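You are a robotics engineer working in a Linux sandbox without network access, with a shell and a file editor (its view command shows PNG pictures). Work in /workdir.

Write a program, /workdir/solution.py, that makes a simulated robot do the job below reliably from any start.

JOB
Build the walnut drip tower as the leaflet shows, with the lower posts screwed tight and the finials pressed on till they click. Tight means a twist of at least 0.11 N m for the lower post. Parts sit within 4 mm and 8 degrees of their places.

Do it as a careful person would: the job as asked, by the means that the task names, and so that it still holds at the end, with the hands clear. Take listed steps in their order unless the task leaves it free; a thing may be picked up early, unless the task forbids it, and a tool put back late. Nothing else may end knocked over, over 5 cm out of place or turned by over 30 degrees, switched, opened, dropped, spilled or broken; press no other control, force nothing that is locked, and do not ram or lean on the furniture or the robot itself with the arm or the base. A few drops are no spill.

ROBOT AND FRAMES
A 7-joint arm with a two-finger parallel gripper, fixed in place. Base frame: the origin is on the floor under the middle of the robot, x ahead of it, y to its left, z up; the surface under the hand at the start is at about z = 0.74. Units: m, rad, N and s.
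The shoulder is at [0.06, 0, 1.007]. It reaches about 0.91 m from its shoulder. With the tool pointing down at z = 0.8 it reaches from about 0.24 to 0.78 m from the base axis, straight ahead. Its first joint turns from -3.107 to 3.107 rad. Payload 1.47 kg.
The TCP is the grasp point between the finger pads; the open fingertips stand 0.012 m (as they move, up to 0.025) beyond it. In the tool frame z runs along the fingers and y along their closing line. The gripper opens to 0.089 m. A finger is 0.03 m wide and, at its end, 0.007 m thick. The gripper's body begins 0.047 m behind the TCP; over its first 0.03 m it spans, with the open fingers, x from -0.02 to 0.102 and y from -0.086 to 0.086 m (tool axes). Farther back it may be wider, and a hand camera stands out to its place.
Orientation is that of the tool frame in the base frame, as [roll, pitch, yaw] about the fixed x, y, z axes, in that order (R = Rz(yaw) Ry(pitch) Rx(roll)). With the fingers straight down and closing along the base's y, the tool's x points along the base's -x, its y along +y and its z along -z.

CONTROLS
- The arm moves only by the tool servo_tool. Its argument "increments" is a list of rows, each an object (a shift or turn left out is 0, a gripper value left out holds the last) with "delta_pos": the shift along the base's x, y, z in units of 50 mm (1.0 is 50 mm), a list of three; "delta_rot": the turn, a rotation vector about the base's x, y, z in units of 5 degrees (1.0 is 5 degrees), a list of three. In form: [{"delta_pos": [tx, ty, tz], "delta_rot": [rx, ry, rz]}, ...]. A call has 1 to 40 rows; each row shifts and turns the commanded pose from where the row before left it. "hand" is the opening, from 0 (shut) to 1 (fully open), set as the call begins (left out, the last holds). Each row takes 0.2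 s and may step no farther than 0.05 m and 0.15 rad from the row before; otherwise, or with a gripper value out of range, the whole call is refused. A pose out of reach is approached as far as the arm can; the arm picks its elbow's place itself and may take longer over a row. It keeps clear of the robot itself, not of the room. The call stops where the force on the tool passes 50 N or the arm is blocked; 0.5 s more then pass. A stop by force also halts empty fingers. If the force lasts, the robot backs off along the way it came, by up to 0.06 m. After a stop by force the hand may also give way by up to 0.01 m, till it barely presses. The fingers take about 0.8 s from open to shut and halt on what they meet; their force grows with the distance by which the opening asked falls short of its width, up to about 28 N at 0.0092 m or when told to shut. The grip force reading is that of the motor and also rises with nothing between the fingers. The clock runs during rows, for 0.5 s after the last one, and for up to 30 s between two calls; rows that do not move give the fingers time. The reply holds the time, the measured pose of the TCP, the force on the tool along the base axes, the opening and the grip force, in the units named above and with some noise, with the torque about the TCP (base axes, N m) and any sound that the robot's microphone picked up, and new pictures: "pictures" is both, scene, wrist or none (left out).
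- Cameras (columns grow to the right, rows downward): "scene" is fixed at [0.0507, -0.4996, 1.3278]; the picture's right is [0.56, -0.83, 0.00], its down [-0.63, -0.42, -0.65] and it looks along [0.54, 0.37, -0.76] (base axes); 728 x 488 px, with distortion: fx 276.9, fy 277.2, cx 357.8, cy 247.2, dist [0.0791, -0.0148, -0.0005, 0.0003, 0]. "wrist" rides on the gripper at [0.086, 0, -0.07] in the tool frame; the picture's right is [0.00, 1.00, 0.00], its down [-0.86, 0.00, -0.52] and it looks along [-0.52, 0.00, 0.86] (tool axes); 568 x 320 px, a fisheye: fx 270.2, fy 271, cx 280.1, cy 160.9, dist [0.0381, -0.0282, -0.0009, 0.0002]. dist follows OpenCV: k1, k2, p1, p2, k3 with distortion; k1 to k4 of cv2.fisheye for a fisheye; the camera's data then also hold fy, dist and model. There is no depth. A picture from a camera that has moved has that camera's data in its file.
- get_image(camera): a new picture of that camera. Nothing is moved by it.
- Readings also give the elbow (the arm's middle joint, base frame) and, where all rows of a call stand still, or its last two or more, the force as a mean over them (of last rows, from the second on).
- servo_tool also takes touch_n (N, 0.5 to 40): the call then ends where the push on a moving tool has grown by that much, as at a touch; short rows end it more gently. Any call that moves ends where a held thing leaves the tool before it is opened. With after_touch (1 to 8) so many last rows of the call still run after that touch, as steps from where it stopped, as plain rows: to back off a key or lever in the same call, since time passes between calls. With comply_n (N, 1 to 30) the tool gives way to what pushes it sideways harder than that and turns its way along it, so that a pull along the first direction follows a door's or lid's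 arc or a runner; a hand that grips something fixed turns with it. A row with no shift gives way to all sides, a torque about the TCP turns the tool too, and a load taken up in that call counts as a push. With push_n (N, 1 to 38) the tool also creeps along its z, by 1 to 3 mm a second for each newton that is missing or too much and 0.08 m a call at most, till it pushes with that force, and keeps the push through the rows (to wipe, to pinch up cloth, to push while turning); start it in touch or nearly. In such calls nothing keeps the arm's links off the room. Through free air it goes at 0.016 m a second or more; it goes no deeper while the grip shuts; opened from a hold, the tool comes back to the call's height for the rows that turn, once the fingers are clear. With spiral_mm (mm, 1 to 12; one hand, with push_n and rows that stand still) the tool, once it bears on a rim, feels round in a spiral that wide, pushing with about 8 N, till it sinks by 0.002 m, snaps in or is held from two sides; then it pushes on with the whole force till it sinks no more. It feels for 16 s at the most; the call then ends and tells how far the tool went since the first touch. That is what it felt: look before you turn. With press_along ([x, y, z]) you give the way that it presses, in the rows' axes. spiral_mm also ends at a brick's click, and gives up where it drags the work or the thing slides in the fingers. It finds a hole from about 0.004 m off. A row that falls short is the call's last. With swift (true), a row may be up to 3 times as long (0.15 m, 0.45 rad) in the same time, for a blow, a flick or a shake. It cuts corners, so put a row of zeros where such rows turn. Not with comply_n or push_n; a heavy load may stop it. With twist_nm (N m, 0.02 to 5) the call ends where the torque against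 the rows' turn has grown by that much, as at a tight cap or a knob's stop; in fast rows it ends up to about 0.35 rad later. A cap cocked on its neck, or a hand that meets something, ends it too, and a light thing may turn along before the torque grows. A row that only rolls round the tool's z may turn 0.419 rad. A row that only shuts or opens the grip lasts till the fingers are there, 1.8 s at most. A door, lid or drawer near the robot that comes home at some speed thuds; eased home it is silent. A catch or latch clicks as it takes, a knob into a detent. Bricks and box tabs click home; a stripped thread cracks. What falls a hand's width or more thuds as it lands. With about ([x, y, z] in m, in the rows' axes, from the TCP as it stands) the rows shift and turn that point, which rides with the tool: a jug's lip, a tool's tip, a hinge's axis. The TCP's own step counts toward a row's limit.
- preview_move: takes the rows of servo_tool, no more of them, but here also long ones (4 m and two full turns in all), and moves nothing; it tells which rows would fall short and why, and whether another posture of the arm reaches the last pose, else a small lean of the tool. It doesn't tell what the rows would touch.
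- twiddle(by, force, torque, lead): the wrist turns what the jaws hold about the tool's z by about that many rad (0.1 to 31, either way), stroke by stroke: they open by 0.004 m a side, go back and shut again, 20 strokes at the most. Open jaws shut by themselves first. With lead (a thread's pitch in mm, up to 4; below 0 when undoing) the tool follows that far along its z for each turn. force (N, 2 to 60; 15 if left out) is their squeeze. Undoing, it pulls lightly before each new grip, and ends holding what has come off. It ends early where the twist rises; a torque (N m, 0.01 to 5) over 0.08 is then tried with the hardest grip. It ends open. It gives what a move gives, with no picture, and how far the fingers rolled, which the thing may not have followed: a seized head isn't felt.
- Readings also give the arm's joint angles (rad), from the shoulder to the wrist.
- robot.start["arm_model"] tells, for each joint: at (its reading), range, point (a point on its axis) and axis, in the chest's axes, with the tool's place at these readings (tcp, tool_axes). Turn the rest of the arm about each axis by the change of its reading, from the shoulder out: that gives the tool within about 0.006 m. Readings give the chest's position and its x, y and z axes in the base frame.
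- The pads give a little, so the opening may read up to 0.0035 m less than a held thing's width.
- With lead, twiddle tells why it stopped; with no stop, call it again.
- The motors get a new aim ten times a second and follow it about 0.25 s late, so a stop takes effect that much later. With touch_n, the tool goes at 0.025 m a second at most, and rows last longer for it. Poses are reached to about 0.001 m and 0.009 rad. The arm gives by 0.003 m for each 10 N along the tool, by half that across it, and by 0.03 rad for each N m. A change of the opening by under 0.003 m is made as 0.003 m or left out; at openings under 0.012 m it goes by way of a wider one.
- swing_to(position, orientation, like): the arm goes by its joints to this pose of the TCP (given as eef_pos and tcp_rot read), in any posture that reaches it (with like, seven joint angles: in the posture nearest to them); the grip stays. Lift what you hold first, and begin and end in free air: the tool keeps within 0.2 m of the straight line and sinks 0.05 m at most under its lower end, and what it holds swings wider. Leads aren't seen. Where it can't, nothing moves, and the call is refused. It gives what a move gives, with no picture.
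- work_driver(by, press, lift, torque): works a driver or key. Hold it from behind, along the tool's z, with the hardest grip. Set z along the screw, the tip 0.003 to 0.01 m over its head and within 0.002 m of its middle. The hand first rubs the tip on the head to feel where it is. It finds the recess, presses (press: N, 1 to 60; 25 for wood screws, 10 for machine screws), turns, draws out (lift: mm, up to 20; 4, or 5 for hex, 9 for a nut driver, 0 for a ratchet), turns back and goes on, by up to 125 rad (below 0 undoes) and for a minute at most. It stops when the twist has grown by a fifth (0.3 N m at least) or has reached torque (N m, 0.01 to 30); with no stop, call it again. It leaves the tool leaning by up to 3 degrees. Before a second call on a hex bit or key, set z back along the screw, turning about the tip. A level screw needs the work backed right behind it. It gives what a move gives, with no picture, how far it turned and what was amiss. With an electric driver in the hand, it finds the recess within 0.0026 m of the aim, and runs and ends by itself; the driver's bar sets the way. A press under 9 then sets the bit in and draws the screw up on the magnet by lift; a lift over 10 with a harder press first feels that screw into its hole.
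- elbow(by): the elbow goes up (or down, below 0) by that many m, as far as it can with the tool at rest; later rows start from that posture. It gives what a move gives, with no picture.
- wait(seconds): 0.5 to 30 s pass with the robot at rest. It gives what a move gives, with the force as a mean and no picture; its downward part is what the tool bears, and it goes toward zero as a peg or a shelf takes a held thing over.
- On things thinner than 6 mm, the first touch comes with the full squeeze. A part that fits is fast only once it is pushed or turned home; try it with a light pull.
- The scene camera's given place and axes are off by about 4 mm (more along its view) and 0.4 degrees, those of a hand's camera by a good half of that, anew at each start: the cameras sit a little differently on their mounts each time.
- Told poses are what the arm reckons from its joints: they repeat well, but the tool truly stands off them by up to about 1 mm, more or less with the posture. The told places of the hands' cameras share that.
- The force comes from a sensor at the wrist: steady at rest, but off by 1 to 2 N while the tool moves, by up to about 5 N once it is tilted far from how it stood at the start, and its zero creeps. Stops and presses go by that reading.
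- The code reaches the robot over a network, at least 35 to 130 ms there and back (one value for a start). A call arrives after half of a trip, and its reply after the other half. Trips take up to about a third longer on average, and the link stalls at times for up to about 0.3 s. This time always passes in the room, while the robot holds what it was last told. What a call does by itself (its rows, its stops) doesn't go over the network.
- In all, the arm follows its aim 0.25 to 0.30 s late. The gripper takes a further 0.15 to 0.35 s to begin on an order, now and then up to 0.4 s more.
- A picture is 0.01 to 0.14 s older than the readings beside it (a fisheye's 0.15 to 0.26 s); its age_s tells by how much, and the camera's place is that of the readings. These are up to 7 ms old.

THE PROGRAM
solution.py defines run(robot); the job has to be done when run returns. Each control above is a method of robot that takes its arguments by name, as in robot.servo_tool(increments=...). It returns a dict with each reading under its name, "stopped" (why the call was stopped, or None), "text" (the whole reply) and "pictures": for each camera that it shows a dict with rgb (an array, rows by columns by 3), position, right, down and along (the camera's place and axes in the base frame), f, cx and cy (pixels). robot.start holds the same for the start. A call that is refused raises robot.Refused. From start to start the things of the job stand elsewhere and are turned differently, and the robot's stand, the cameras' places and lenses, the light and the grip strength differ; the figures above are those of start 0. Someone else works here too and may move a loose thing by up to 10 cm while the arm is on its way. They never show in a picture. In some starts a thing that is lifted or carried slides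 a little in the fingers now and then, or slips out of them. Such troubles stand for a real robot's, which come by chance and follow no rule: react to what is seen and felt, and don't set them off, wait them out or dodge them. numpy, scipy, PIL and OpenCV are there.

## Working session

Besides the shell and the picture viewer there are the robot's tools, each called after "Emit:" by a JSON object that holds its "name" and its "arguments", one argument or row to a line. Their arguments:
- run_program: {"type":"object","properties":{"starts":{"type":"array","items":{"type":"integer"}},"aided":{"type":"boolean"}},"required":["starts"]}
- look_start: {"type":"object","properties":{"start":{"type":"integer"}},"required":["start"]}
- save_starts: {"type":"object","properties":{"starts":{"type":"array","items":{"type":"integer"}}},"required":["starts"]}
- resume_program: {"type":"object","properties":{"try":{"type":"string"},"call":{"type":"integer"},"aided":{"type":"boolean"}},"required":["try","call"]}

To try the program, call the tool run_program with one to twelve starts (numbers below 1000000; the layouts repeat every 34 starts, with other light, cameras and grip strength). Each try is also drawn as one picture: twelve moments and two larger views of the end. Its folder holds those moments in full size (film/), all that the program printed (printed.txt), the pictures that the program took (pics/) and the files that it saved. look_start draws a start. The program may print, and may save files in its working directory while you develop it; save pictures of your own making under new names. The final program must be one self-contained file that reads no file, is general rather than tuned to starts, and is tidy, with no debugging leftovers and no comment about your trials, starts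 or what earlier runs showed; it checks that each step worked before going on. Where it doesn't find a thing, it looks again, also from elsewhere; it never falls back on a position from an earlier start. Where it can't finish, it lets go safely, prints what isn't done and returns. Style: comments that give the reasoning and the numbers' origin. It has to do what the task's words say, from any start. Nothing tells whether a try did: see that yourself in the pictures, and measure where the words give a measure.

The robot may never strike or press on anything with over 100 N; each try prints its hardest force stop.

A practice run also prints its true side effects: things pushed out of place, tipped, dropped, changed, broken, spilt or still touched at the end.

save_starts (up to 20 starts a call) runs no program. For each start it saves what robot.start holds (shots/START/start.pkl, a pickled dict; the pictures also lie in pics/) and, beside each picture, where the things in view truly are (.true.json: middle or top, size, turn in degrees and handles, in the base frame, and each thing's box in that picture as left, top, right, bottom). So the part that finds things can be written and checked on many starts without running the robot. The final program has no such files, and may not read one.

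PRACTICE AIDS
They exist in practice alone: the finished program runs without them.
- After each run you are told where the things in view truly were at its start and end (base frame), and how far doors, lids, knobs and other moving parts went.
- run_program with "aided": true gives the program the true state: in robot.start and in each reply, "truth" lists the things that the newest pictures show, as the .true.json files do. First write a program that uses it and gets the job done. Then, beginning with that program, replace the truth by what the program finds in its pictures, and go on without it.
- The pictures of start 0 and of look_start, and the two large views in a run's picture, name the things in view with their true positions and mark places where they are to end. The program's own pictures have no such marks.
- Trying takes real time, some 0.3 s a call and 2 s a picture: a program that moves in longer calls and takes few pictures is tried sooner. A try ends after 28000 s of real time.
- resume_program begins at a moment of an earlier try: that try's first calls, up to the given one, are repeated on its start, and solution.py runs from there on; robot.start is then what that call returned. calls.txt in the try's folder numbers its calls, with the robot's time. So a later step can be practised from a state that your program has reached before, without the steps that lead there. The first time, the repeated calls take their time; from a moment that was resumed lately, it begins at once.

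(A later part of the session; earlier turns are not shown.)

```bash
cd /workdir; grep -n -v "servo_tool\|elbow" runs/023_start34/trace.txt | sed -n '1,75p' | cut -c1-210
```

```text
6:[24 118]   close 3 drip valve [ 339.2 -596.3  758.2] tilt 62 r 0.37 err [2.2 3.7 4.2] truetilt 61
7:[24 118]   tracked drip valve [ 336.2 -599.2  753.5] tilt 60 r 0.42 err [-0.8  0.8 -0.5] truetilt 61
14:[44 206]   close 3 drip valve [ 338.2 -599.5  756.8] tilt 64 r 0.43 err [1.2 0.5 2.8] truetilt 61
15:[44 206]   tracked drip valve [ 336.2 -599.3  753.4] tilt 60 r 0.41 err [-0.8  0.7 -0.6] truetilt 61
16:[44 206] fix [ 2.7 -1.   0.1 -3.5 -1.7  1.5] trays 2 holders 3 clutter [[268.0, 211.0], [190.0, 166.0]]
17:[44 206] shelf 0.83 | shelf 0.81 | seat ring 0.64 | seat ring 0.63 | lid 0.67 | carafe co 0.76 | shower di 0.67 | stone fil 0.67 | lower pos 0.65 | lower pos 0.60 | upper pos 0.68 | upper pos 0.66 | finial 0
18:[44 206] ==== step 1 lower post cpu 131 q3 0.49
19:[44 206] plan lower post pick [45.   0.3  0. ] cost 0.0 0.05 at [555.7 241.2 826.4] tilt 0
21:[47 222]   remeasure lower post 2 [ 0.6 -0.1 -1.6] tilt 0.2 r 0.63 z 746.0
22:[47 222]   remeasure lower post 1 [-0.4 -0.3 -1.9] tilt 0.7 r 0.62 z 744.1
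23:[47 222]   grounded [-0.1 -0.   0. ] err [0.2 1.1 0.8] truetilt 0
24:[51 229]     grip 0.0 -> 19.2 28.0 [ 0.3  0.1 -0.1]
25:[52 231]   hold [-0.2 -0.7 -0.1] [ 0.3 -0.   0. ] support 0.74 w 0.0192 err [0.1 0.3 0.8] truetilt 0
26:[53 237]   SLID [-4.   0.5  2.1] [ 0.2 -1.1 -0. ] support 0.72 w 0.0192 err [-0.8 -0.5  0.4] truetilt 1
27:[53 237]   refit [-0.  -0.5  0. ] -0.53 support 0.75 err [-0.2 -0.5 -4.6] truetilt 0
29:[59 244]   inserted [-1.3 -0.4  3.7] [-2.7 -1.4  0.9] [-22.6   0.9  -0.2]
30:[60 308]     twiddle 886.0 [ 0.   0.  -0.1] fingers rolled: 19.199
31:[61 342]     twiddle 884.9 [ 0.2 -0.3  0.2] fingers rolled: 5.411 / stopped: the twist at the wrist rose to the torque asked for
32:[62 343]     grip 32.0 -> 32.8 0.0 [ 0.3 -0.2  0. ]
34:[65 350]   refit [-0.3 -0.1  0. ] 0.04 support 0.73 err [ 0.5 -0.5 -4.6] truetilt 0
35:[65 350]   remeasure lower post 2 [-0.3 -0.1  0. ] tilt 0.4 r 0.76 z 758.5
36:[65 350]   remeasure lower post 2 [-0.3 -0.1  0. ] tilt 0.4 r 0.76 z 758.5
37:[65 350] placed lower post [-0.3  0.  -0. ] tilt 0.3 err [-0.5  0.2  0.2] truetilt 0
38:[65 350] ==== step 2 lower post cpu 136 q3 0.101
39:[65 350] plan lower post pick [22.5 -0.   0.1] cost 0.0 0.02 at [555.6 186.1 826. ] tilt 0
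40:[67 359]   remeasure lower post 2 [ 0.6 -0.4 -1.1] tilt 0.2 r 0.69 z 746.1
41:[67 359]   remeasure lower post 1 [ 0.1  0.  -1.1] tilt 0.6 r 0.66 z 745.0
42:[67 359]   grounded [ 0.  -0.  -0.1] 
43:[71 366]     grip 0.0 -> 19.6 28.2 [ 0.3 -0.1 -0.2]
44:[72 368]   hold [-0.2  0.  -0.3] [ 0.1  0.1 -0. ] support 0.78 w 0.0196 
46:[76 375]     grip 0.0 -> 0.0 23.1 [ 0.3 -0.1  0. ]
47:[76 375]   FORCED DROP lower post row 4 of 14 foot [480.9 157.4 885.5]
48:[78 377] PRINT Step 2: the lower post has slipped out of the fingers.
49:[78 377] hunt lower post [489.3 111.1 949.3] cpu 139
51:[82 384]   remeasure stone filter 3 [ 0.4 -0.3  0.4] tilt 0.1 r 0.68 z 748.3
52:[82 384]   remeasure upper post 3 [ 0.1  0.  -0.1] tilt 0.2 r 0.69 z 746.9
53:[82 384]   remeasure upper post 3 [ 0.3 -0.2 -0.1] tilt 0.1 r 0.69 z 746.7
54:[82 384]   remeasure brew glass 3 [ 0.5 -0.6 -0.4] tilt 0.1 r 0.61 z 747.2
55:[82 384]   remeasure carafe 3 [ 0.1 -0.7  0.4] tilt 0.5 r 0.63 z 748.0
56:[82 384]   remeasure lower post 3 None
58:[86 435]   close 3 lower post [489.5 117.6 826.1] tilt 0 r 0.65 NOT TRUE
59:[86 435]   tracked lower post [489.8 117.3 826.6] tilt 0 r 0.60 NOT TRUE
60:[86 435]   FOUND [489.8 117.3 826.6] tilt 0 r 0.60 NOT TRUE cpu 174
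61:[86 435] ==== step 2 lower post cpu 174 q3 0.049
62:[86 435] plan lower post pick [15.8 -0.   0.2] cost 0.0 0.02 at [489.8 117.3 826.6] tilt 0
63:[88 444]   remeasure lower post 2 [ 0.5  0.3 -1.4] tilt 0.3 r 0.77 z 746.5
64:[88 444]   remeasure lower post 1 [0.5 0.1 0.8] tilt 0.3 r 0.73 z 747.3
65:[88 444]   grounded [-0.1 -0.1 -0.4] 
66:[92 452]     grip 0.0 -> 19.6 27.5 [ 0.  -0.2  0. ]
67:[93 453]   hold [-0.2  0.6 -0. ] [-0.  -0.1 -0. ] support 0.74 w 0.0196 
68:[94 457]   hold [-0.1  0.5  0. ] [-0.1 -0.1 -0. ] support 0.75 w 0.0196 
69:[94 457]   refit [0.2 0.9 0. ] 0.49 support 0.73 err [ 0.6  0.4 -4.6] truetilt 0
71:[100 465]   inserted [ 0.4 -0.8  3.9] [-0.3 -1.8  0.1] [-7.9  0.1 -0. ]
72:[101 526]     twiddle 885.3 [ 0.1 -0.4  0.1] fingers rolled: 18.5
73:[102 569]     twiddle 884.4 [ 0.3 -0.1  0. ] fingers rolled: 6.336 / stopped: the twist at the wrist rose to the torque asked for
74:[103 570]     grip 32.0 -> 30.8 0.1 [ 0.1 -0.2  0. ]
75:[105 574]   refit [0.2 0.2 0. ] -0.21 support 0.7 err [-0.1  0.6 -4.6] truetilt 0
76:[105 574]   remeasure lower post 2 [ 0.4 -0.1  1. ] tilt 0.4 r 0.67 z 759.4
77:[105 574]   remeasure lower post 2 [ 0.4 -0.1  1. ] tilt 0.4 r 0.67 z 759.4
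78:[105 574] placed lower post [ 0.1 -0.1  0.2] tilt 0.3 
79:[105 574] ==== step 3 carafe cpu 177 q3 -0.166
80:[105 574] plan carafe pick [30.  -0.   0.3] cost 0.0 0.03 at [465.4 206.  797.8] tilt 0
81:[107 582]   remeasure carafe 2 [ 1.3 -0.3 -0.2] tilt 0.8 r 0.64 z 747.4
82:[107 582]   remeasure carafe 1 [0.3 0.2 0.4] tilt 1.1 r 0.68 z 747.8
83:[107 582]   grounded [-0.4 -0.2 -0.6] err [0.3 0.5 1. ] truetilt 0
84:[111 588]     grip 0.0 -> 49.6 27.7 [0.1 0.  0.1]
85:[112 590]   hold [-0.5  0.5 -0.5] [-0.  -0.7  0. ] support 0.7 w 0.0496 err [0.6 0.4 1.2] truetilt 0
86:[116 597]     grip 0.0 -> 0.0 20.4 [ 0.1 -0.3  0. ]
87:[116 597]   FORCED DROP carafe row 1 of 19 foot [454.5 199.7 801.9]
88:[118 599] PRINT Step 3: the carafe has slipped out of the fingers.
89:[118 599] hunt carafe [449.3 179.3 878.7] cpu 182
91:[122 607]   remeasure carafe cover 3 [ 0.6 -0.6 -1. ] tilt 1.0 r 0.73 z 746.5
92:[122 607]   remeasure stone filter 3 [ 0.6 -0.4 -1.1] tilt 0.2 r 0.48 z 746.8
93:[122 607]   remeasure upper post 3 [ 1.3 -0.4 -1.4] tilt 0.1 r 0.67 z 745.7
94:[122 607]   remeasure brew glass 3 [ 0.6 -0.6 -1.1] tilt 0.7 r 0.59 z 746.5
```

```bash
cd /workdir; grep -n -v "elbow" runs/023_start36/trace.txt | grep -v "servo_tool.*touch" | sed -n '12,125p' | cut -c1-200
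```

```text
15:[33 125]   inserted [-0.7 -0.3  4.4] [-0.6 -0.3  0.4] [-7.2 -0.6 -0.2]
16:[34 188]     twiddle 885.8 [-0.2  0.1 -0.1] fingers rolled: 19.024
17:[35 231]     twiddle 885.3 [-0.2 -0.1  0.4] fingers rolled: 5.986 / stopped: the twist at the wrist rose to the torque asked for
18:[36 233]     grip 32.0 -> 32.8 0.1 [-0.1 -0.   0.4]
19:[38 237]   refit [ 0.7 -1.   0. ] -0.12 support 0.7 err [ 1.2  0.3 -4.7] truetilt 0
20:[38 237]   remeasure lower post 2 [ 0.3 -0.1  0.9] tilt 0.2 r 0.71 z 759.1
21:[38 237]   remeasure lower post 2 [ 0.3 -0.1  0.9] tilt 0.2 r 0.71 z 759.1
22:[38 237] placed lower post [-0.2 -0.1  0.2] tilt 0.2 err [ 0.9 -0.4  0.2] truetilt 0
23:[38 237] ==== step 2 lower post cpu 75 q3 -0.052
24:[38 237] plan lower post pick [30.   0.1  0.7] cost 0.0 0.06 at [620.4 340.6 825.9] tilt 1
25:[40 243]   remeasure lower post 2 [ 0.5 -0.7 -1. ] tilt 0.1 r 0.62 z 746.1
26:[40 243]   remeasure lower post 1 [ 0.3  0.2 -1.4] tilt 1.1 r 0.60 z 744.8
27:[40 243]   grounded [-0.1 -0.1 -0.1] 
28:[44 250]     grip 0.0 -> 20.0 27.9 [-0.1 -0.2  0.4]
29:[45 252]   hold [-0.4 -0.3 -0. ] [ 0.5  0.1 -0. ] support 0.72 w 0.02 
30:[49 258]     grip 0.0 -> 0.0 22.3 [-0.3 -0.2 -0. ]
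31:[49 258]   FORCED DROP lower post row 3 of 11 foot [552.3 298.  825.6]
32:[51 261] PRINT Step 2: the lower post has slipped out of the fingers.
33:[51 261] hunt lower post [544.8 259.6 903.7] cpu 78
34:[54 266]   remeasure carafe cover 3 [ 0.5 -0.9  2.2] tilt 1.2 r 0.74 z 748.4
35:[54 266]   remeasure stone filter 3 [ 0.4 -0.  -0. ] tilt 0.3 r 0.60 z 748.0
36:[54 266]   remeasure upper post 3 [ 0.2  0.2 -0.2] tilt 0.4 r 0.57 z 747.1
37:[54 266]   remeasure upper post 3 [ 0.7 -0.3 -0.2] tilt 0.4 r 0.60 z 747.1
38:[54 266]   remeasure carafe 3 [ 0.1 -0.7 -0. ] tilt 0.7 r 0.52 z 747.8
39:[54 266]   remeasure lower post 3 None
41:[58 312]   close 3 lower post [563.  158.  769.1] tilt 104 r 0.49 NOT TRUE
42:[58 312]   tracked lower post [562.6 157.7 768.9] tilt 103 r 0.51 NOT TRUE
43:[58 312]   FOUND [562.6 157.7 768.9] tilt 103 r 0.51 NOT TRUE cpu 119
44:[58 312] ==== step 2 lower post cpu 119 q3 0.15
45:[58 312] plan lower post pick [113.2  50.6   0. ] cost 1.34 2.17 at [562.6 157.7 768.9] tilt 103
46:[59 328]   remeasure lower post 1 [ 0.4  0.2 -1.1] tilt 103.9 r 0.53 z 786.7
47:[59 328]   remeasure lower post 1 [ 0.  -0.  -0.2] tilt 104.1 r 0.53 z 786.8
48:[59 328]   grounded [0. 0. 0.] 
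49:[63 335]     grip 0.0 -> 19.6 27.8 [ 0.6 -1.7  1. ]
50:[64 337]   hold [-0.1  1.4  0.1] [-0. -0.  0.] support 0.52 w 0.0196 
51:[65 342]   hold [-0.4  1.2  0. ] [-0.  -0.1 -0. ] support 0.55 w 0.0196 
52:[65 342]   refit [0.6 0.4 0. ] 0.03 support 0.58 err [ 1.7  0.7 -4.7] truetilt 0
54:[71 349]   inserted [-0.  -0.5  4.2] [-0.8 -2.   0.9] [ 82.3 -52.5  -0. ]
55:[72 350]     grip 32.0 -> 31.7 0.0 [-0.  -1.   0.7]
56:[73 353] plan lower post pick [ 7.3 -0.  -0.1] cost 0.0 0.02 at [521.1  72.9 841.2] tilt 0
57:[75 360]   remeasure lower post 2 [-0.3  0.4  0.1] tilt 0.1 r 0.72 z 762.6
58:[75 360]   remeasure lower post 1 [-0.1  0.  -0.2] tilt 0.2 r 0.68 z 762.5
59:[75 360]   grounded [0. 0. 0.] 
60:[79 367]     grip 0.0 -> 20.0 27.8 [0.  0.7 0.6]
61:[80 429]     twiddle 884.8 [0.  0.4 0.4] fingers rolled: 18.326
62:[81 472]     twiddle 883.6 [0.3 0.3 0.3] fingers rolled: 6.336 / stopped: the twist at the wrist rose to the torque asked for
63:[82 473]     grip 32.0 -> 30.8 0.1 [0.3 0.3 0.3]
64:[84 478]   refit [-0.7  0.2  0. ] -0.11 support 0.71 err [ 1.1 -0.1 -4.7] truetilt 0
65:[84 478]   remeasure lower post 2 [0.2 0.2 0.7] tilt 0.3 r 0.63 z 758.9
66:[84 478]   remeasure lower post 2 [0.2 0.2 0.7] tilt 0.3 r 0.63 z 758.9
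67:[84 478] placed lower post [ 0.2 -0.   0.1] tilt 0.2 
68:[84 478] ==== step 3 carafe cpu 133 q3 -0.019
69:[84 478] plan carafe pick [37.5 -0.  -0.1] cost 0.0 0.04 at [530.1 359.9 798.1] tilt 0
70:[86 485]   remeasure carafe 2 [ 1.1 -0.3  0.3] tilt 0.7 r 0.59 z 748.1
71:[86 485]   remeasure carafe 1 [0.1 0.1 0.3] tilt 0.8 r 0.60 z 748.4
72:[86 485]   grounded [-0.4 -0.2 -1.4] err [0.8 0.3 0.9] truetilt 0
73:[90 491]     grip 0.0 -> 48.8 27.5 [0.4 0.2 0.8]
74:[91 493]   hold [-0.6  0.6 -1. ] [ 0.  -0.3  0. ] support 0.66 w 0.0488 err [1.1 0.6 2.1] truetilt 0
75:[95 503]     grip 0.0 -> 0.0 22.4 [0.3 0.2 0.6]
76:[95 503]   FORCED DROP carafe row 14 of 22 foot [528.4  65.6 963.8]
77:[97 505] PRINT Step 3: the carafe has slipped out of the fingers.
78:[97 505] hunt carafe [ 533.9   34.8 1004. ] cpu 139
79:[100 511]   remeasure brew glass 3 [-0.5  0.3 -1.5] tilt 0.9 r 0.47 z 739.6
80:[100 511]   remeasure carafe 3 None
81:[103 555]   close 3 carafe [553.2  19.  815.4] tilt 18 r 0.15 err [ 0.2 15.  16.4] truetilt 93
82:[103 555]   tracked carafe [555.4  11.4 816.2] tilt 25 r 0.13 err [ 2.4  7.4 17.2] truetilt 93
87:[118 595]   remeasure carafe 11 None
89:[122 645]   close 3 carafe [553.    4.4 800. ] tilt 93 r 0.24 err [0.  0.4 1. ] truetilt 93
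90:[122 645]   tracked carafe [554.2   4.1 799.1] tilt 93 r 0.26 err [1.2 0.1 0.1] truetilt 93
91:[122 645]   FOUND [554.2   4.1 799.1] tilt 93 r 0.26 err [1.2 0.1 0.1] truetilt 93 cpu 263
92:[122 645] ==== step 3 carafe cpu 263 q3 0.867
93:[122 645] plan carafe pick [79.2 -4.1 22. ] cost 0.73 2.43 at [554.2   4.1 799.1] tilt 93
95:[125 681]   remeasure carafe 2 [-0.3 -0.5 -0.1] tilt 93.0 r 0.31 z 801.6
96:[125 681]   remeasure carafe 1 [-0.1 -0.   0.2] tilt 92.8 r 0.33 z 801.6
97:[125 681]   grounded [0. 0. 0.] err [ 0.9 -0.3 -0.1] truetilt 93
98:[129 689]     grip 0.0 -> 80.7 27.7 [ 0.6 -0.   0.7]
99:[130 690]   hold [-0.8  0.7  0.2] [ 0.  -0.2 -0.1] support 0.33 w 0.0807 err [ 1.5 -1.2  0.2] truetilt 95
100:[130 690]   set down at tilt 90
101:[131 699] PRINT Step 3: the arm was stopped on its way.
102:[131 699]   set down at tilt 90
103:[132 702] PRINT Step 3: the arm was stopped on its way.
104:[132 702]   set down at tilt 90
105:[133 703]   SLID [ -4.9  -0.1 -11.7] [-0.  12.8 -0.1] support 0.41 w 0.0788 err [-0.2  0.2  1. ] truetilt 97
106:[134 706]   hold [ 0.   0.  -0.1] [ 0.  -0.2  0. ] support 0.4 w 0.0788 err [-0.4 -0.   0.9] truetilt 84
108:[137 711]     grip 89.0 -> 88.9 0.1 [ 0.4 -0.5  0.8]
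109:[139 715] PRINT Step 3: the carafe was laid down to be taken anew.
110:[139 715] hunt carafe [ 335.3 -501.   780.5] cpu 302
111:[142 722]   remeasure drip valve 3 [-0.4 -0.2  1. ] tilt 1.2 r 0.77 z 742.1
112:[142 722]   remeasure carafe 3 None
113:[142 722]   tracked carafe [ 0.   0.  50.2] tilt 0 r 0.00 NOT TRUE
119:[158 778]   remeasure carafe 11 None
120:[162 829]   close 3 carafe [ 328.2 -500.8  781.1] tilt 92 r 0.21 err [1.2 0.2 0.1] truetilt 90
121:[162 829]   tracked carafe [ 326.9 -500.9  781.5] tilt 90 r 0.26 err [-0.1  0.1  0.5] truetilt 90
122:[162 829]   FOUND [ 326.9 -500.9  781.5] tilt 90 r 0.26 err [-0.1  0.1  0.5] truetilt 90 cpu 396
123:[162 829] ==== step 3 carafe cpu 396 q3 0.325
124:[162 829] plan carafe pick [120.2 -30.  -22. ] cost 2.01 6.78 at [ 326.9 -500.9  781.5] tilt 90
125:[165 860]   remeasure carafe 2 [ 0.1  1.1 -0.1] tilt 88.8 r 0.22 z 780.4
126:[165 860]   remeasure carafe 1 [-0.1  0.1  0.1] tilt 88.8 r 0.26 z 780.4
127:[165 860]   grounded [ 0.   0.  -0.9] err [ 0.   1.3 -0.5] truetilt 90
128:[169 866]     grip 0.0 -> 49.5 28.0 [-0.   1.3  3.2]
129:[170 868]   hold [ 0.2  0.4 -0. ] [-0. -0.  0.] support 0.29 w 0.0495 err [-3.1  4.7  1.9] truetilt 91
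130:[172 881]   hold [-2.   0.5 -1.6] [-0.  -1.5 -0. ] support 0.38 w 0.0488 err [-15.4 -13.    3.2] truetilt 19
131:[172 881]   refit [-0.6 -0.7  0. ] -0.1 support 0.57 err [ 0.4 -0.8 -4.7] truetilt 0
133:[177 887]   NOT IN [-1.  -0.4 11. ] [ 0.8 -1.6  1.6] [37.3 61.   0. ]
134:[178 889]   SLID [-9.5  0.8  1.7] [-0.1 -2.3 -0.2] support 0.38 w 0.0488 err [-15.  -13.1  -5.1] truetilt 18
135:[178 889]   refit [0.4 0.3 0. ] 0.08 support 0.62 err [ 0.9 -0.5 -4.7] truetilt 0
137:[184 896]   inserted [0.6 0.5 2.9] [ 1.4 -1.3  0.9] [37.4 62.5  0.1]
138:[185 897]     grip 55.5 -> 55.2 0.1 [ 1.  -1.1  0.9]
139:[187 902]   refit [0.  0.7 0. ] 0.13 support 0.67 err [ 0.9  0.2 -4.7] truetilt 0
140:[187 902]   remeasure carafe 2 None
143:[192 912]   remeasure carafe 3 None
144:[192 912] hunt carafe [538.9   4.2 808.5] cpu 420
146:[196 919]   remeasure brew glass 3 [-1.2 -0.   0.1] tilt 1.4 r 0.52 z 741.2
147:[196 919]   remeasure carafe 3 None
```

```bash
cd /workdir; ls; wc -l src/*; ls runs | tail -20
```

```text
dd.py
dev_hooks.py
dev_survey.py
dv.py
ed.py
fix006.pkl
fix008.pkl
geo.py
glass_true.pkl
kin0.py
lib0.py
m1.py
m2.py
mk.py
mont.py
ov.py
pics
refine.py
runs
rz.py
shots
showlog.py
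solution.py
src
src_v1
start0
stock
t_core.py
t_dry.py
t_find.py
t_hold.py
t_hunt.py
t_lie.py
t_plan.py
t_rebin.py
t_rec.py
t_route.py
t_rz.py
t_side.py
t_stock.py
t_up.py
tab.py
tab2.py
v
    95 src/10_geom.py
   206 src/20_shapes.py
   294 src/30_arm.py
   261 src/40_sight.py
   258 src/50_find.py
   148 src/60_plan.py
   784 src/70_job.py
  2046 total
021_start23
021_start25
021_start27
021_start29
021_start31
021_start33
022_start2
022_start22
022_start23
022_start25
022_start27
022_start29
022_start31
022_start33
023_start34
023_start36
023_start39
023_start41
023_start53
023_start58
```

```bash
cd /workdir; cat src/70_job.py | sed -n 1,420p
```

```text
# ------------------------------------------------------------------ the job

# The leaflet's steps, in mm. side: which post the part sits on. seat: the height
# of its foot over the table. entry: how much higher it stands when it rests on
# the rim of its mate. hover: from how much higher it can come in sideways.
# mate: the part that centres it, as an index into the tower (0 is the base).
Step = namedtuple("Step", "shape side seat entry hover mate")
STEPS = [Step(LOWER_POST, -1, 18, 10, 25, 0), Step(LOWER_POST, 1, 18, 10, 25, 0),
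         Step(CARAFE, 0, 18, 2.5, 25, 0), Step(COVER, 0, 110, 8, 24, 3),
         Step(SHELF, 0, 140, 35, 48, 0), Step(RING, 0, 142, 8, 26, 5),
         Step(BREW_GLASS, 0, 134, 13, 36, 6), Step(FILTER, 0, 162, 66, 80, 7),
         Step(DISH, 0, 222, 6, 22, 7),
         Step(UPPER_POST, -1, 150, 25, 38, 1), Step(UPPER_POST, 1, 150, 25, 38, 2),
         Step(SHELF, 0, 278, 20, 33, 0),
         Step(FINIAL, -1, 288, 10, 24, 10), Step(FINIAL, 1, 288, 10, 24, 11),
         Step(RING, 0, 280, 8, 26, 12), Step(VALVE, 0, 256, 14, 52, 15),
         Step(WATER_GLASS, 0, 285, 18, 31, 16), Step(LID, 0, 374, 7, 20, 17)]

# The parts that are easiest to tell come first, and then rule out their places for the others.
LISTING = [[SHELF], [RING], [LID], [COVER], [DISH], [FILTER], [LOWER_POST], [UPPER_POST], [VALVE], [FINIAL],
           [CARAFE, WATER_GLASS, BREW_GLASS]]
SUPPORTS = {LOWER_POST: COLLAR, UPPER_POST: COLLAR, SHELF: RIBS, **dict(zip((BREW_GLASS, VALVE, WATER_GLASS), HOLDERS))}
# The tilts, in degrees, at which a part that has fallen over comes to rest.
ANY_TILT = tuple(range(0, 181, 20))
RESTING_TILTS = {LOWER_POST: (0, 66, 78, 90, 102, 114), UPPER_POST: (0, 66, 78, 90, 102, 114),
                 CARAFE: (0, 18, 90, 105, 120, 180), COVER: ANY_TILT, SHELF: (0,), RING: ANY_TILT, DISH: ANY_TILT, LID: ANY_TILT,
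                 FILTER: (0, 20, 40, 70, 90, 108, 126, 145), FINIAL: (0, 60, 90, 120, 180), VALVE: (40, 62, 80, 100, 125, 180),
                 BREW_GLASS: (46, 62, 77, 90, 105, 180), WATER_GLASS: (46, 62, 77, 90, 105, 180)}
# The tilts at which a part may be let go on a free spot, the most useful first: from up to
# 80 degrees a disc falls flat on its foot. Last come those at which it is merely moved.
DISC_RESTS = (0, 40, 60, 72, 80, 180)
RELEASE_TILTS = {LOWER_POST: (0, 90), UPPER_POST: (0, 90), CARAFE: (0, 20, 90, 120, 180), SHELF: (0,),
                 COVER: DISC_RESTS, RING: DISC_RESTS, DISH: DISC_RESTS, LID: (0, 40, 60, 72, 80, 110, 143),
                 FILTER: (0, 25, 45, 108), FINIAL: (0, 18, 90, 110, 135, 180), VALVE: (61, 80, 100, 180),
                 BREW_GLASS: (90, 75, 110, 180), WATER_GLASS: (0, 90, 75, 110, 180)}
UPRIGHT_POST = Thing(LOWER_POST, grasps(LOWER_POST)[0].hand.inverse())      # as the hand holds it for screwing


def least_rating(shape):
    """Below this a fit is taken for chance; glass shows weakly at best."""
    return 0.15 if shape.colour == "glass" else 0.25


def sure(thing):
    """Whether a fit to close pictures is beyond doubt."""
    return thing.rating > (0.24 if thing.shape.colour == "glass" else 0.45)


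def overlap(a, b):
    """Whether two things would have to pass through each other, or one lies in the other's hollow."""
    apart = a.middle - b.middle
    return (np.linalg.norm(apart) < min(a.shape.radius, b.shape.radius, 0.03) and abs(apart[2]) < 0.4 * (a.shape.height + b.shape.height)
            or min(a.distance(b.pose.apply(b.shape.core)).min(), b.distance(a.pose.apply(a.shape.core)).min()) < -3 * MM)


def camera_pose(eye, yaw, slant=0.0):
    """The hand's pose that has its camera at eye, looking down, or back toward the hand by slant."""
    pose = hand_pose([0, 0, 0], yaw, LENS_TILT - slant)
    return pose.shifted(eye - pose.apply(LENS.p))


class Builder:
    def __init__(self, robot):
        self.robot, self.arm, self.room, self.camera = robot, Arm(robot), Room(), Camera()
        self.held = None            # the part in the hand, with its pose in the tool frame as last seen
        self.grasp = None           # how it was taken, or how it has sat since it last slid
        self.trays = []
        self.misses = []            # where parts were reached for in vain

    # ---- moving and looking

    def balls(self, width=None):
        balls = padded_balls(*(round(w, 4) for w in (self.arm.width, width) if w is not None))
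        return np.vstack([balls, skin_balls(self.held)]) if self.held else balls

    def view(self):
        return View(self.camera, self.arm.reply["pictures"]["wrist"], self.arm.pose, self.arm.width)

    def move(self, poses, **options):
        """Follow poses, watching the part in the hand. True if nothing stopped the arm."""
        through = self.arm.follow(poses, **options)
        if self.held and (not through or self.arm.width < self.grasp.width - 4 * MM):
            # Fingers that have lost their part need a moment to shut.
            self.arm.read(self.robot.wait(seconds=1.0))
        if self.held and self.arm.width < 3 * MM:
            lost, self.held = self.carried(), None
            raise Lost(f"the {lost.shape.name} has slipped out of the fingers", lost)
        if self.held and self.arm.width < self.grasp.width - 4 * MM:
            self.follow_fall()
            raise Trouble(f"the {self.held.shape.name} has slipped and is barely held")
        return through

    def follow_fall(self):
        """The fingers have caught a falling part by a narrower place, such as a post's pin: find how it hangs now."""
        shape, balls = self.held.shape, hand_balls(self.arm.width + 4 * MM)
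        poses = (self.arm.pose.inverse() @ self.carried().pose.raised(-fall) for fall in np.arange(0, 0.2, MM))
        pose = next(pose for pose in poses if (shape.distance(pose.local(balls[:, :3])) - balls[:, 3]).min() > 0)
        self.held, self.grasp = Thing(shape, pose), self.grasp._replace(hand=pose.inverse(), width=self.arm.width)
        self.check_hold(self.rise(0.035))

    def feel(self, goal, force=5, step=0.003):
        """Go straight and slowly toward a pose, until something is touched. True if nothing was."""
        return self.move(line(self.arm.aim, goal, step), touch_n=force)

    def go(self, goal, width=None):
        """Go to a pose by a free way, and take a picture there."""
        way = self.arm.aim, goal, self.balls(width)
        legs = self.held and self.room.route(*way, laden=True) or self.room.route(*way)
        if not legs:
            if self.room.gap([self.arm.aim], self.balls()) < 0.005:
                self.feel(self.arm.aim.raised(0.025))
            raise Trouble("there is no free way for the arm")
        poses = [pose for leg in legs for pose in arc(*leg, 0.035 if self.held else 0.045)]
        if not self.move(poses, rest=3, width=width, look=True) or np.linalg.norm(self.arm.pose.p - goal.p) > 0.01:
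            raise Trouble("the arm was stopped on its way")
        view = self.view()
        self.arm.lift_elbow()
        return view

    def visit(self, options, width=None, gap=0.012):
        """A picture from the first of some poses that the arm can get to with room to spare: a list of one or none."""
        balls = self.balls(width)
        free = (pose for pose in options if postures([pose]).spare[0] > 0.006 and self.room.gap([pose], balls) > gap)
        for pose in islice(free, 4):
            if self.room.route(self.arm.aim, pose, balls):
                return [self.go(pose, width)]
        return []

    def side_view(self, hand, width=None):
        """A picture from beside a pose of the hand, to go with one from that pose."""
        options = [backed(hand, back).shifted(hand.R[:, 1] * side) for side in (0.07, -0.07) for back in (0.02, 0.06)]
        return self.visit(sorted(options, key=lambda pose: np.linalg.norm(pose.p - self.arm.pose.p)), width, 0.018)

    @contextmanager
    def minding(self, thing):
        """Keep clear of a thing for a while, whether or not it is really there."""
        self.room.fixtures.append(thing)
        try:
            yield
        finally:
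            self.room.fixtures.remove(thing)

    def others(self, *things):
        return [thing for thing in self.room.things if thing not in things]

    def floor(self, spot):
        """The height of the table or the tray at a place."""
        return TABLE + TRAY.FLOOR * any(TRAY.beyond(tray.pose.local(spot)) < 0 for tray in self.trays)

    # ---- taking stock

    def survey(self, offset=0.0):
        """Pictures of the whole table from above, along a zigzag of places round the robot."""
        stations = list(zip((np.arange(-65, 86, 15) + offset) * DEG, (0.60, 0.33) * 6))
        views = []
        for angle, radius in stations[::-1] if outward(self.arm.pose.p) > 10 * DEG else stations:
            views += self.visit([camera_pose(SHOULDER * [1, 1, 0] + heading(angle) * radius + UP * z, angle)
                                 for z in (1.15, 1.22, 1.30)], 0.0, 0.04)
        return views

    def take_stock(self):
        # Until the table has been seen, the hand keeps above the tallest parts, the posts.
        overhead = Thing(Board("scene camera", (120, 120, 200), [], None),
                         Pose(self.robot.start["pictures"]["scene"]["position"]).raised(-0.05))
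        self.room.fixtures = [overhead, Thing(Board("unseen", (1600, 2000, 190), [], None), Pose([1.0, 0, TABLE]))]
        self.arm.shift(UP * max(0.0, 1.10 - self.arm.pose.p[2]), 0.045, width=0.0)
        self.arm.unwind(from_polar([outward(self.arm.pose.p), 0.36, 1.12, 0, 0.2, 0]))
        views = self.survey()
        pixels = np.vstack([view.rgb[view.clear > 0][::20] for view in views])
        green = (pixels[:, 1] > 1.08 * pixels[:, 0]) & (pixels[:, 1] > 1.05 * pixels[:, 2]) & (pixels[:, 1] > 60)
        self.camera.gain = TABLE_GREEN / np.median(pixels[green], 0)
        chart = Chart(views)
        self.room.table = chart.table_top()
        self.trays = chart.trays(self.room.table)
        found = self.candidates(BASE, views, chart, ())
        if not found:
            raise Trouble("the base is nowhere to be seen")
        base = found[0]
        # Behind the table stands a higher bench with the leaflet, so the hand keeps this side of the far edge.
        far = self.room.table.pose.R[:, 0] * np.sign(self.room.table.pose.R[:, 0] @ self.room.table.pose.p)
        bench = Thing(Board("bench", (400, 3000, 650), [], None), self.room.table.pose.shifted(far * (self.room.table.shape.half[0] + 0.21)))
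        self.room.bins = chart.clutter(self.room.table, self.trays + [base])
        self.room.fixtures = [overhead, bench] + self.trays + self.room.bins
        self.room.tower = [base]
        self.calibrate(views)
        for tray in self.trays:
            self.refit_tray(tray, views, 0.005, (6, 4, 3, 2, 1.5))
        for shapes in LISTING:
            self.list_standing(shapes, views, chart)
        for shape in sum(LISTING, []):
            # A part that isn't known could be knocked over, so it is looked for before anything else is done.
            for _ in range(self.missing(shape)):
                self.adopt(self.comb(self.track_down(shape, views)))
        for thing in self.room.loose:
            support = SUPPORTS.get(thing.shape)
            if support and thing.pose.tilt < 10 * DEG:
                self.room.fixtures.append(Thing(support, Pose([*thing.middle[:2], self.floor(thing.middle)], turn(UP * thing.pose.yaw))))
            elif support in HOLDERS:
                self.room.fixtures += self.candidates(support, views, chart, (), 0.3)[:1]

    def refit_tray(self, tray, views, spread, reaches):
        tray.place(fit([tray], views, [spread, spread, 0, 0, 0, 4 * spread], self.others(tray), reaches)[0][0].pose)

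    def calibrate(self, views):
        """Find how the camera sits on its mount, from pictures of the base all round."""
        base = self.room.tower[0]
        views = best_views(views, base.middle, 4)
        for yaw, z in ((-2.0, 1.0), (-1.4, 0.935), (0.2, 0.935), (2.0, 0.935)):
            views += self.visit([hand_pose([*base.pose.p[:2], z], outward(base.pose.p) + yaw)], 0.0)
        base = Thing(BASE, Pose([*base.pose.p[:2], TABLE], turn(UP * base.pose.yaw)))
        self.room.tower, _ = fit([base], views, [0.005, 0.005, 0.0003, 0, 0, 0.05], mount=[0.003] * 3 + [0.005] * 3,
                                 reaches=(8, 6, 4, 3, 2, 1.5, 1.2, 1.2))

    def candidates(self, shape, views, chart, tilts, least=None, near=None):
        """Things of a shape that the pictures show and that are not known yet, the surest first."""
        def possible(thing):
            return (self.room.table.distance(thing.middle) < -5 * MM and not any(overlap(thing, old) for old in known)
                    and not any(box.distance(thing.middle * [1, 1, 0] + UP * (TABLE + 0.05)) < -0.03 for box in self.room.bins))

        known = self.room.loose + self.room.tower
        # The shelves lie 7 mm above their tray, and a part that was dropped may lie on the base or a shelf.
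        spots = [np.r_[spot[:2], self.floor(spot) + 0.005 * (shape is SHELF)] for spot in chart.spots(shape.colour, bool(tilts), self.room.table)]
        spots += [board.pose.apply([x, y, board.shape.height]) for board in self.room.tower if not board.shape.round
                  for x in TILE * np.arange(-1.5, 2) for y in (-TILE, 0, TILE) if abs(y) < board.shape.half[1]]
        spots = [spot for spot in spots if near is None or np.linalg.norm((spot - near)[:2]) < 0.2]
        found = []
        for thing in search(shape, views, spots, tilts, known + self.trays, possible):
            if thing.rating > (least or least_rating(shape)) and not any(overlap(thing, old) for old in found):
                found.append(thing)
        return found

    def missing(self, shape):
        return sum(step.shape is shape for step in STEPS) - sum(thing.shape is shape for thing in self.room.things)

    def list_standing(self, shapes, views, chart):
        """Add the parts of some shapes that clearly stand upright."""
        found = [thing for shape in shapes for thing in self.candidates(shape, views, chart, (), 0.33)]
        for thing in sorted(found, key=lambda thing: -thing.rating):
            if self.missing(thing.shape) > 0 and not any(overlap(thing, old) for old in self.room.loose):
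                self.room.loose.append(thing)

    def adopt(self, thing):
        """Take a fit for a loose part, unless it is mere chance. Reaching for it will tell."""
        if thing.rating > 0.6 * least_rating(thing.shape):
            self.room.loose.append(thing)

    def look_round(self, point):
        """Pictures of a place from above it, to the left, nearer the robot and to the right."""
        views, toward = [], outward(point)
        for side in (-1.9, np.pi, 1.9):
            options = [camera_pose(point * [1, 1, 0] + heading(toward + side) * 0.09 + UP * z, toward, slant)
                       for z in (1.04, 1.12, 1.2, 1.28, 1.36) for slant in (0, -0.3) if z > point[2] + 0.15]
            views += self.visit(options, 0.0, 0.03)
        return views

    def look_close(self, thing):
        """Slanting pictures of a thing from three sides, as near as there is room."""
        views = []
        for side in (-2.0, 0.0, 2.0):
            hands = [(hand_pose([0, 0, 0], outward(thing.middle) + side + spin, lean), distance)
                     for distance, lean, spin in product((0.19, 0.23, 0.28), (-0.2, 0.1, 0.45, 0.8), (0, 0.5, -0.5))]
            with self.minding(thing):
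                views += self.visit([hand.shifted(thing.middle - (hand @ LENS).apply(UP * distance))
                                     for hand, distance in hands], 0.0, 0.02)
        return views

    def track_down(self, shape, views, near=None):
        """What is most like a missing part in some pictures, as a close look shows it; its rating may be 0."""
        def tempered(thing):
            misses = sum(old.shape is shape and np.linalg.norm(old.middle - thing.middle) < 0.015 for old in self.misses)
            return Thing(shape, thing.pose, thing.rating * 0.75 ** misses)

        chart = Chart(views)
        found = [thing for tilts in ((), RESTING_TILTS[shape]) for thing in self.candidates(shape, views, chart, tilts, near=near)]
        if views and self.step.shape is shape:
            found += filter(None, [self.remeasure(Thing(shape, self.seat(self.step)), views)])
        found = sorted(map(tempered, found), key=lambda thing: -thing.rating)
        checked = [Thing(shape, Pose([0, 0, 0]))]
        while found and len(checked) <= 3 and not sure(checked[-1]):
            alike = [thing for thing in found if overlap(thing, found[0])]
            found = [thing for thing in found if thing not in alike]
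            close = self.look_close(alike[0])
            fits = [polish(thing, close + views * (len(close) < 3), self.others()) for thing in alike]
            checked.append(tempered(max(fits, key=lambda thing: thing.rating)))
        return max(checked, key=lambda thing: thing.rating)

    def hunt(self, shape, near):
        """Look for a part that isn't where it was: round that place, and then all over the table."""
        views = self.look_round(near)
        for thing in list(self.room.loose):
            # A part that fell may have hit others.
            if np.linalg.norm((thing.middle - near)[:2]) < 0.16 and not self.remeasure(thing, views):
                self.room.loose.remove(thing)
                moved = self.track_down(thing.shape, views, thing.middle)
                self.room.loose.append(moved if sure(moved) else thing)
        return self.comb(self.track_down(shape, views, near))

    def comb(self, found):
        """Unless what was found is beyond doubt, see whether new pictures of the whole table show something better."""
        if sure(found):
            return found
        return max(found, self.track_down(found.shape, self.survey(CHANCE.uniform(3, 12))), key=lambda thing: thing.rating)

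    # ---- taking a part

    def remeasure(self, thing, views):
        """A known thing as new pictures show it, or None if it is no longer there."""
        others = self.others(thing)
        near = lattice(0.003, 0.001)
        guess = Thing(thing.shape, thing.pose.shifted(near[match(thing, views, near).argmax()]))
        lean = 0.02 if np.sin(thing.pose.tilt) < 0.1 else 0.1
        (guess,), _ = fit([guess], views, [0.003, 0.003, 0.002, lean, lean, lean], others, (6, 4))
        guess = settle(guess, views, others, 0.002, lean)
        return guess if guess.rating > least_rating(thing.shape) else None

    def grounded(self, thing, views):
        """A thing that rests on the table or a tray is known better by that than by the pictures."""
        floor = self.floor(thing.middle)
        skin = thing.pose.apply(thing.shape.skin)
        lowest = skin[skin[:, 2].argmin()]
        if thing.pose.tilt > 3 * DEG and abs(self.floor(lowest) - lowest[2]) < 2.5 * MM:
            return Thing(thing.shape, thing.pose.raised(self.floor(lowest) - lowest[2]))
        if thing.pose.tilt > 3 * DEG or abs(thing.pose.p[2] - floor) > 4 * MM:
            return thing
        upright = Thing(thing.shape, Pose([*thing.middle[:2], floor], turn(UP * thing.pose.yaw)))
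        return fit([upright], views, [0.002, 0.002, 0.0003, 0.004, 0.004, 0.02], self.others(thing))[0][0]

    def over_base(self, thing):
        skin = self.room.tower[0].pose.local(thing.pose.apply(thing.shape.skin))
        return (abs(skin[:, :2]) < BASE.half[:2]).all(1).any()

    def lift_for(self, thing):
        """How far a thing has to rise to be clear of its holder or seat, and of low neighbours."""
        hovers = [step.hover * MM for step in STEPS if step.shape is thing.shape and self.over_base(thing)]
        return max(hovers + [0.055 if thing.shape is VALVE else 0.035])

    def plan(self, thing, places, hover):
        for options in (grasps, spare_grasps):
            plan = plan_move(self.room, self.arm.aim, thing, self.lift_for(thing), places, hover, options(thing.shape))
            if plan:
                return plan
        return None

    def grip(self, plan):
        """Look at a loose thing from close by, and close the fingers on it."""
        thing, grasp, shape = plan.thing, plan.grasp, plan.thing.shape
        approach = backed(plan.pick @ grasp.hand, grasp.back)
        views = self.side_view(approach, grasp.opening) + [self.go(approach, grasp.opening)]
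        seen = self.remeasure(thing, views)
        self.room.loose.remove(thing)
        if not seen or not self.remeasure(seen, views[-1:]):
            self.misses.append(thing)
            raise Lost(f"the {shape.name} isn't where it was", thing)
        seen = self.grounded(seen, views)
        for tray in self.trays:
            if abs(TRAY.beyond(tray.pose.local(seen.middle))) < shape.radius + 0.025:
                self.refit_tray(tray, views, 0.001, (3, 2, 1.5))
        hand = respun(shape, seen.pose, plan.pick) @ grasp.hand
        if self.room.gap([hand], grasp.balls) < -0.5 * MM:
            self.room.loose.append(seen)
            raise Trouble(f"the {shape.name} needs another grasp")
        self.arm.straight(backed(hand, grasp.back - 0.005), rest=1)
        if self.feel(backed(hand, 0.006), 6, 0.005):
            self.feel(hand, 6)
        # Taken across, the rubber ring is only squeezed a little, or it would fold.
        squeeze = 4 * MM * (shape is RING and grasp.width > 0.03)
        if np.linalg.norm(self.arm.pose.p - hand.p) < 3 * MM:
            self.arm.grip(grasp.width - squeeze if squeeze else 0.0)
        self.grasp = grasp
        if abs(self.arm.width + squeeze / 2 - grasp.width) > 3 * MM:
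            self.misses.append(seen)
            self.let_go()
            raise Lost(f"the fingers have missed the {shape.name}", seen)
        # The pads centre and straighten the part along their closing line.
        self.held = Thing(shape, grasp.hand.inverse().shifted((hand.p - self.arm.pose.p) @ hand.R * [1, 0, 1]))
        self.grasp = grasp._replace(hand=self.held.pose.inverse(), width=grasp.width - squeeze)

    def take(self, plan):
        self.grip(plan)
        self.check_hold(self.rise(self.lift_for(plan.thing)))

    def rise(self, height):
        """Go straight up, and take a picture there."""
        if not self.move(line(self.arm.aim, self.arm.aim.raised(height), 0.012), rest=3, look=True):
            raise Trouble("the arm was stopped as it rose")
        return self.view()

    def carried(self):
        return Thing(self.held.shape, self.arm.pose @ self.held.pose)

    def check_hold(self, view):
        """Measure how the part sits in the fingers. True if it has slid."""
        pose, slid, self.support = measure_hold(view, Thing(self.held.shape, self.grasp.hand.inverse()))
        self.held = Thing(self.held.shape, pose)
        if slid:
            self.grasp = self.grasp._replace(hand=pose.inverse())
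        return slid

    def let_go(self):
        """Open the fingers and draw the hand back, with a picture from there."""
        self.held = None
        self.arm.grip(self.grasp.opening)
        self.arm.straight(backed(self.arm.aim, self.grasp.back), 0.015, rest=3, look=True)
        return self.view()

    # ---- setting a part down

    def carry(self, places, hover, grasp):
        """Carry the held part to just over the place that suits the hand best; returns the picture from there."""
        for _ in range(3):
            best = best_hold(self.room, places, self.grasp, hover, []) or best_hold(self.room, places, grasp, hover, [])
            if not best:
                break
            view = self.go(best[1].raised(hover) @ self.held.pose.inverse())
            # After a small slide, lining up will do.
            self.check_hold(view)
            if angle_between(self.carried().pose.axis, best[1].axis) < 4 * DEG:
                return best[1], view
```

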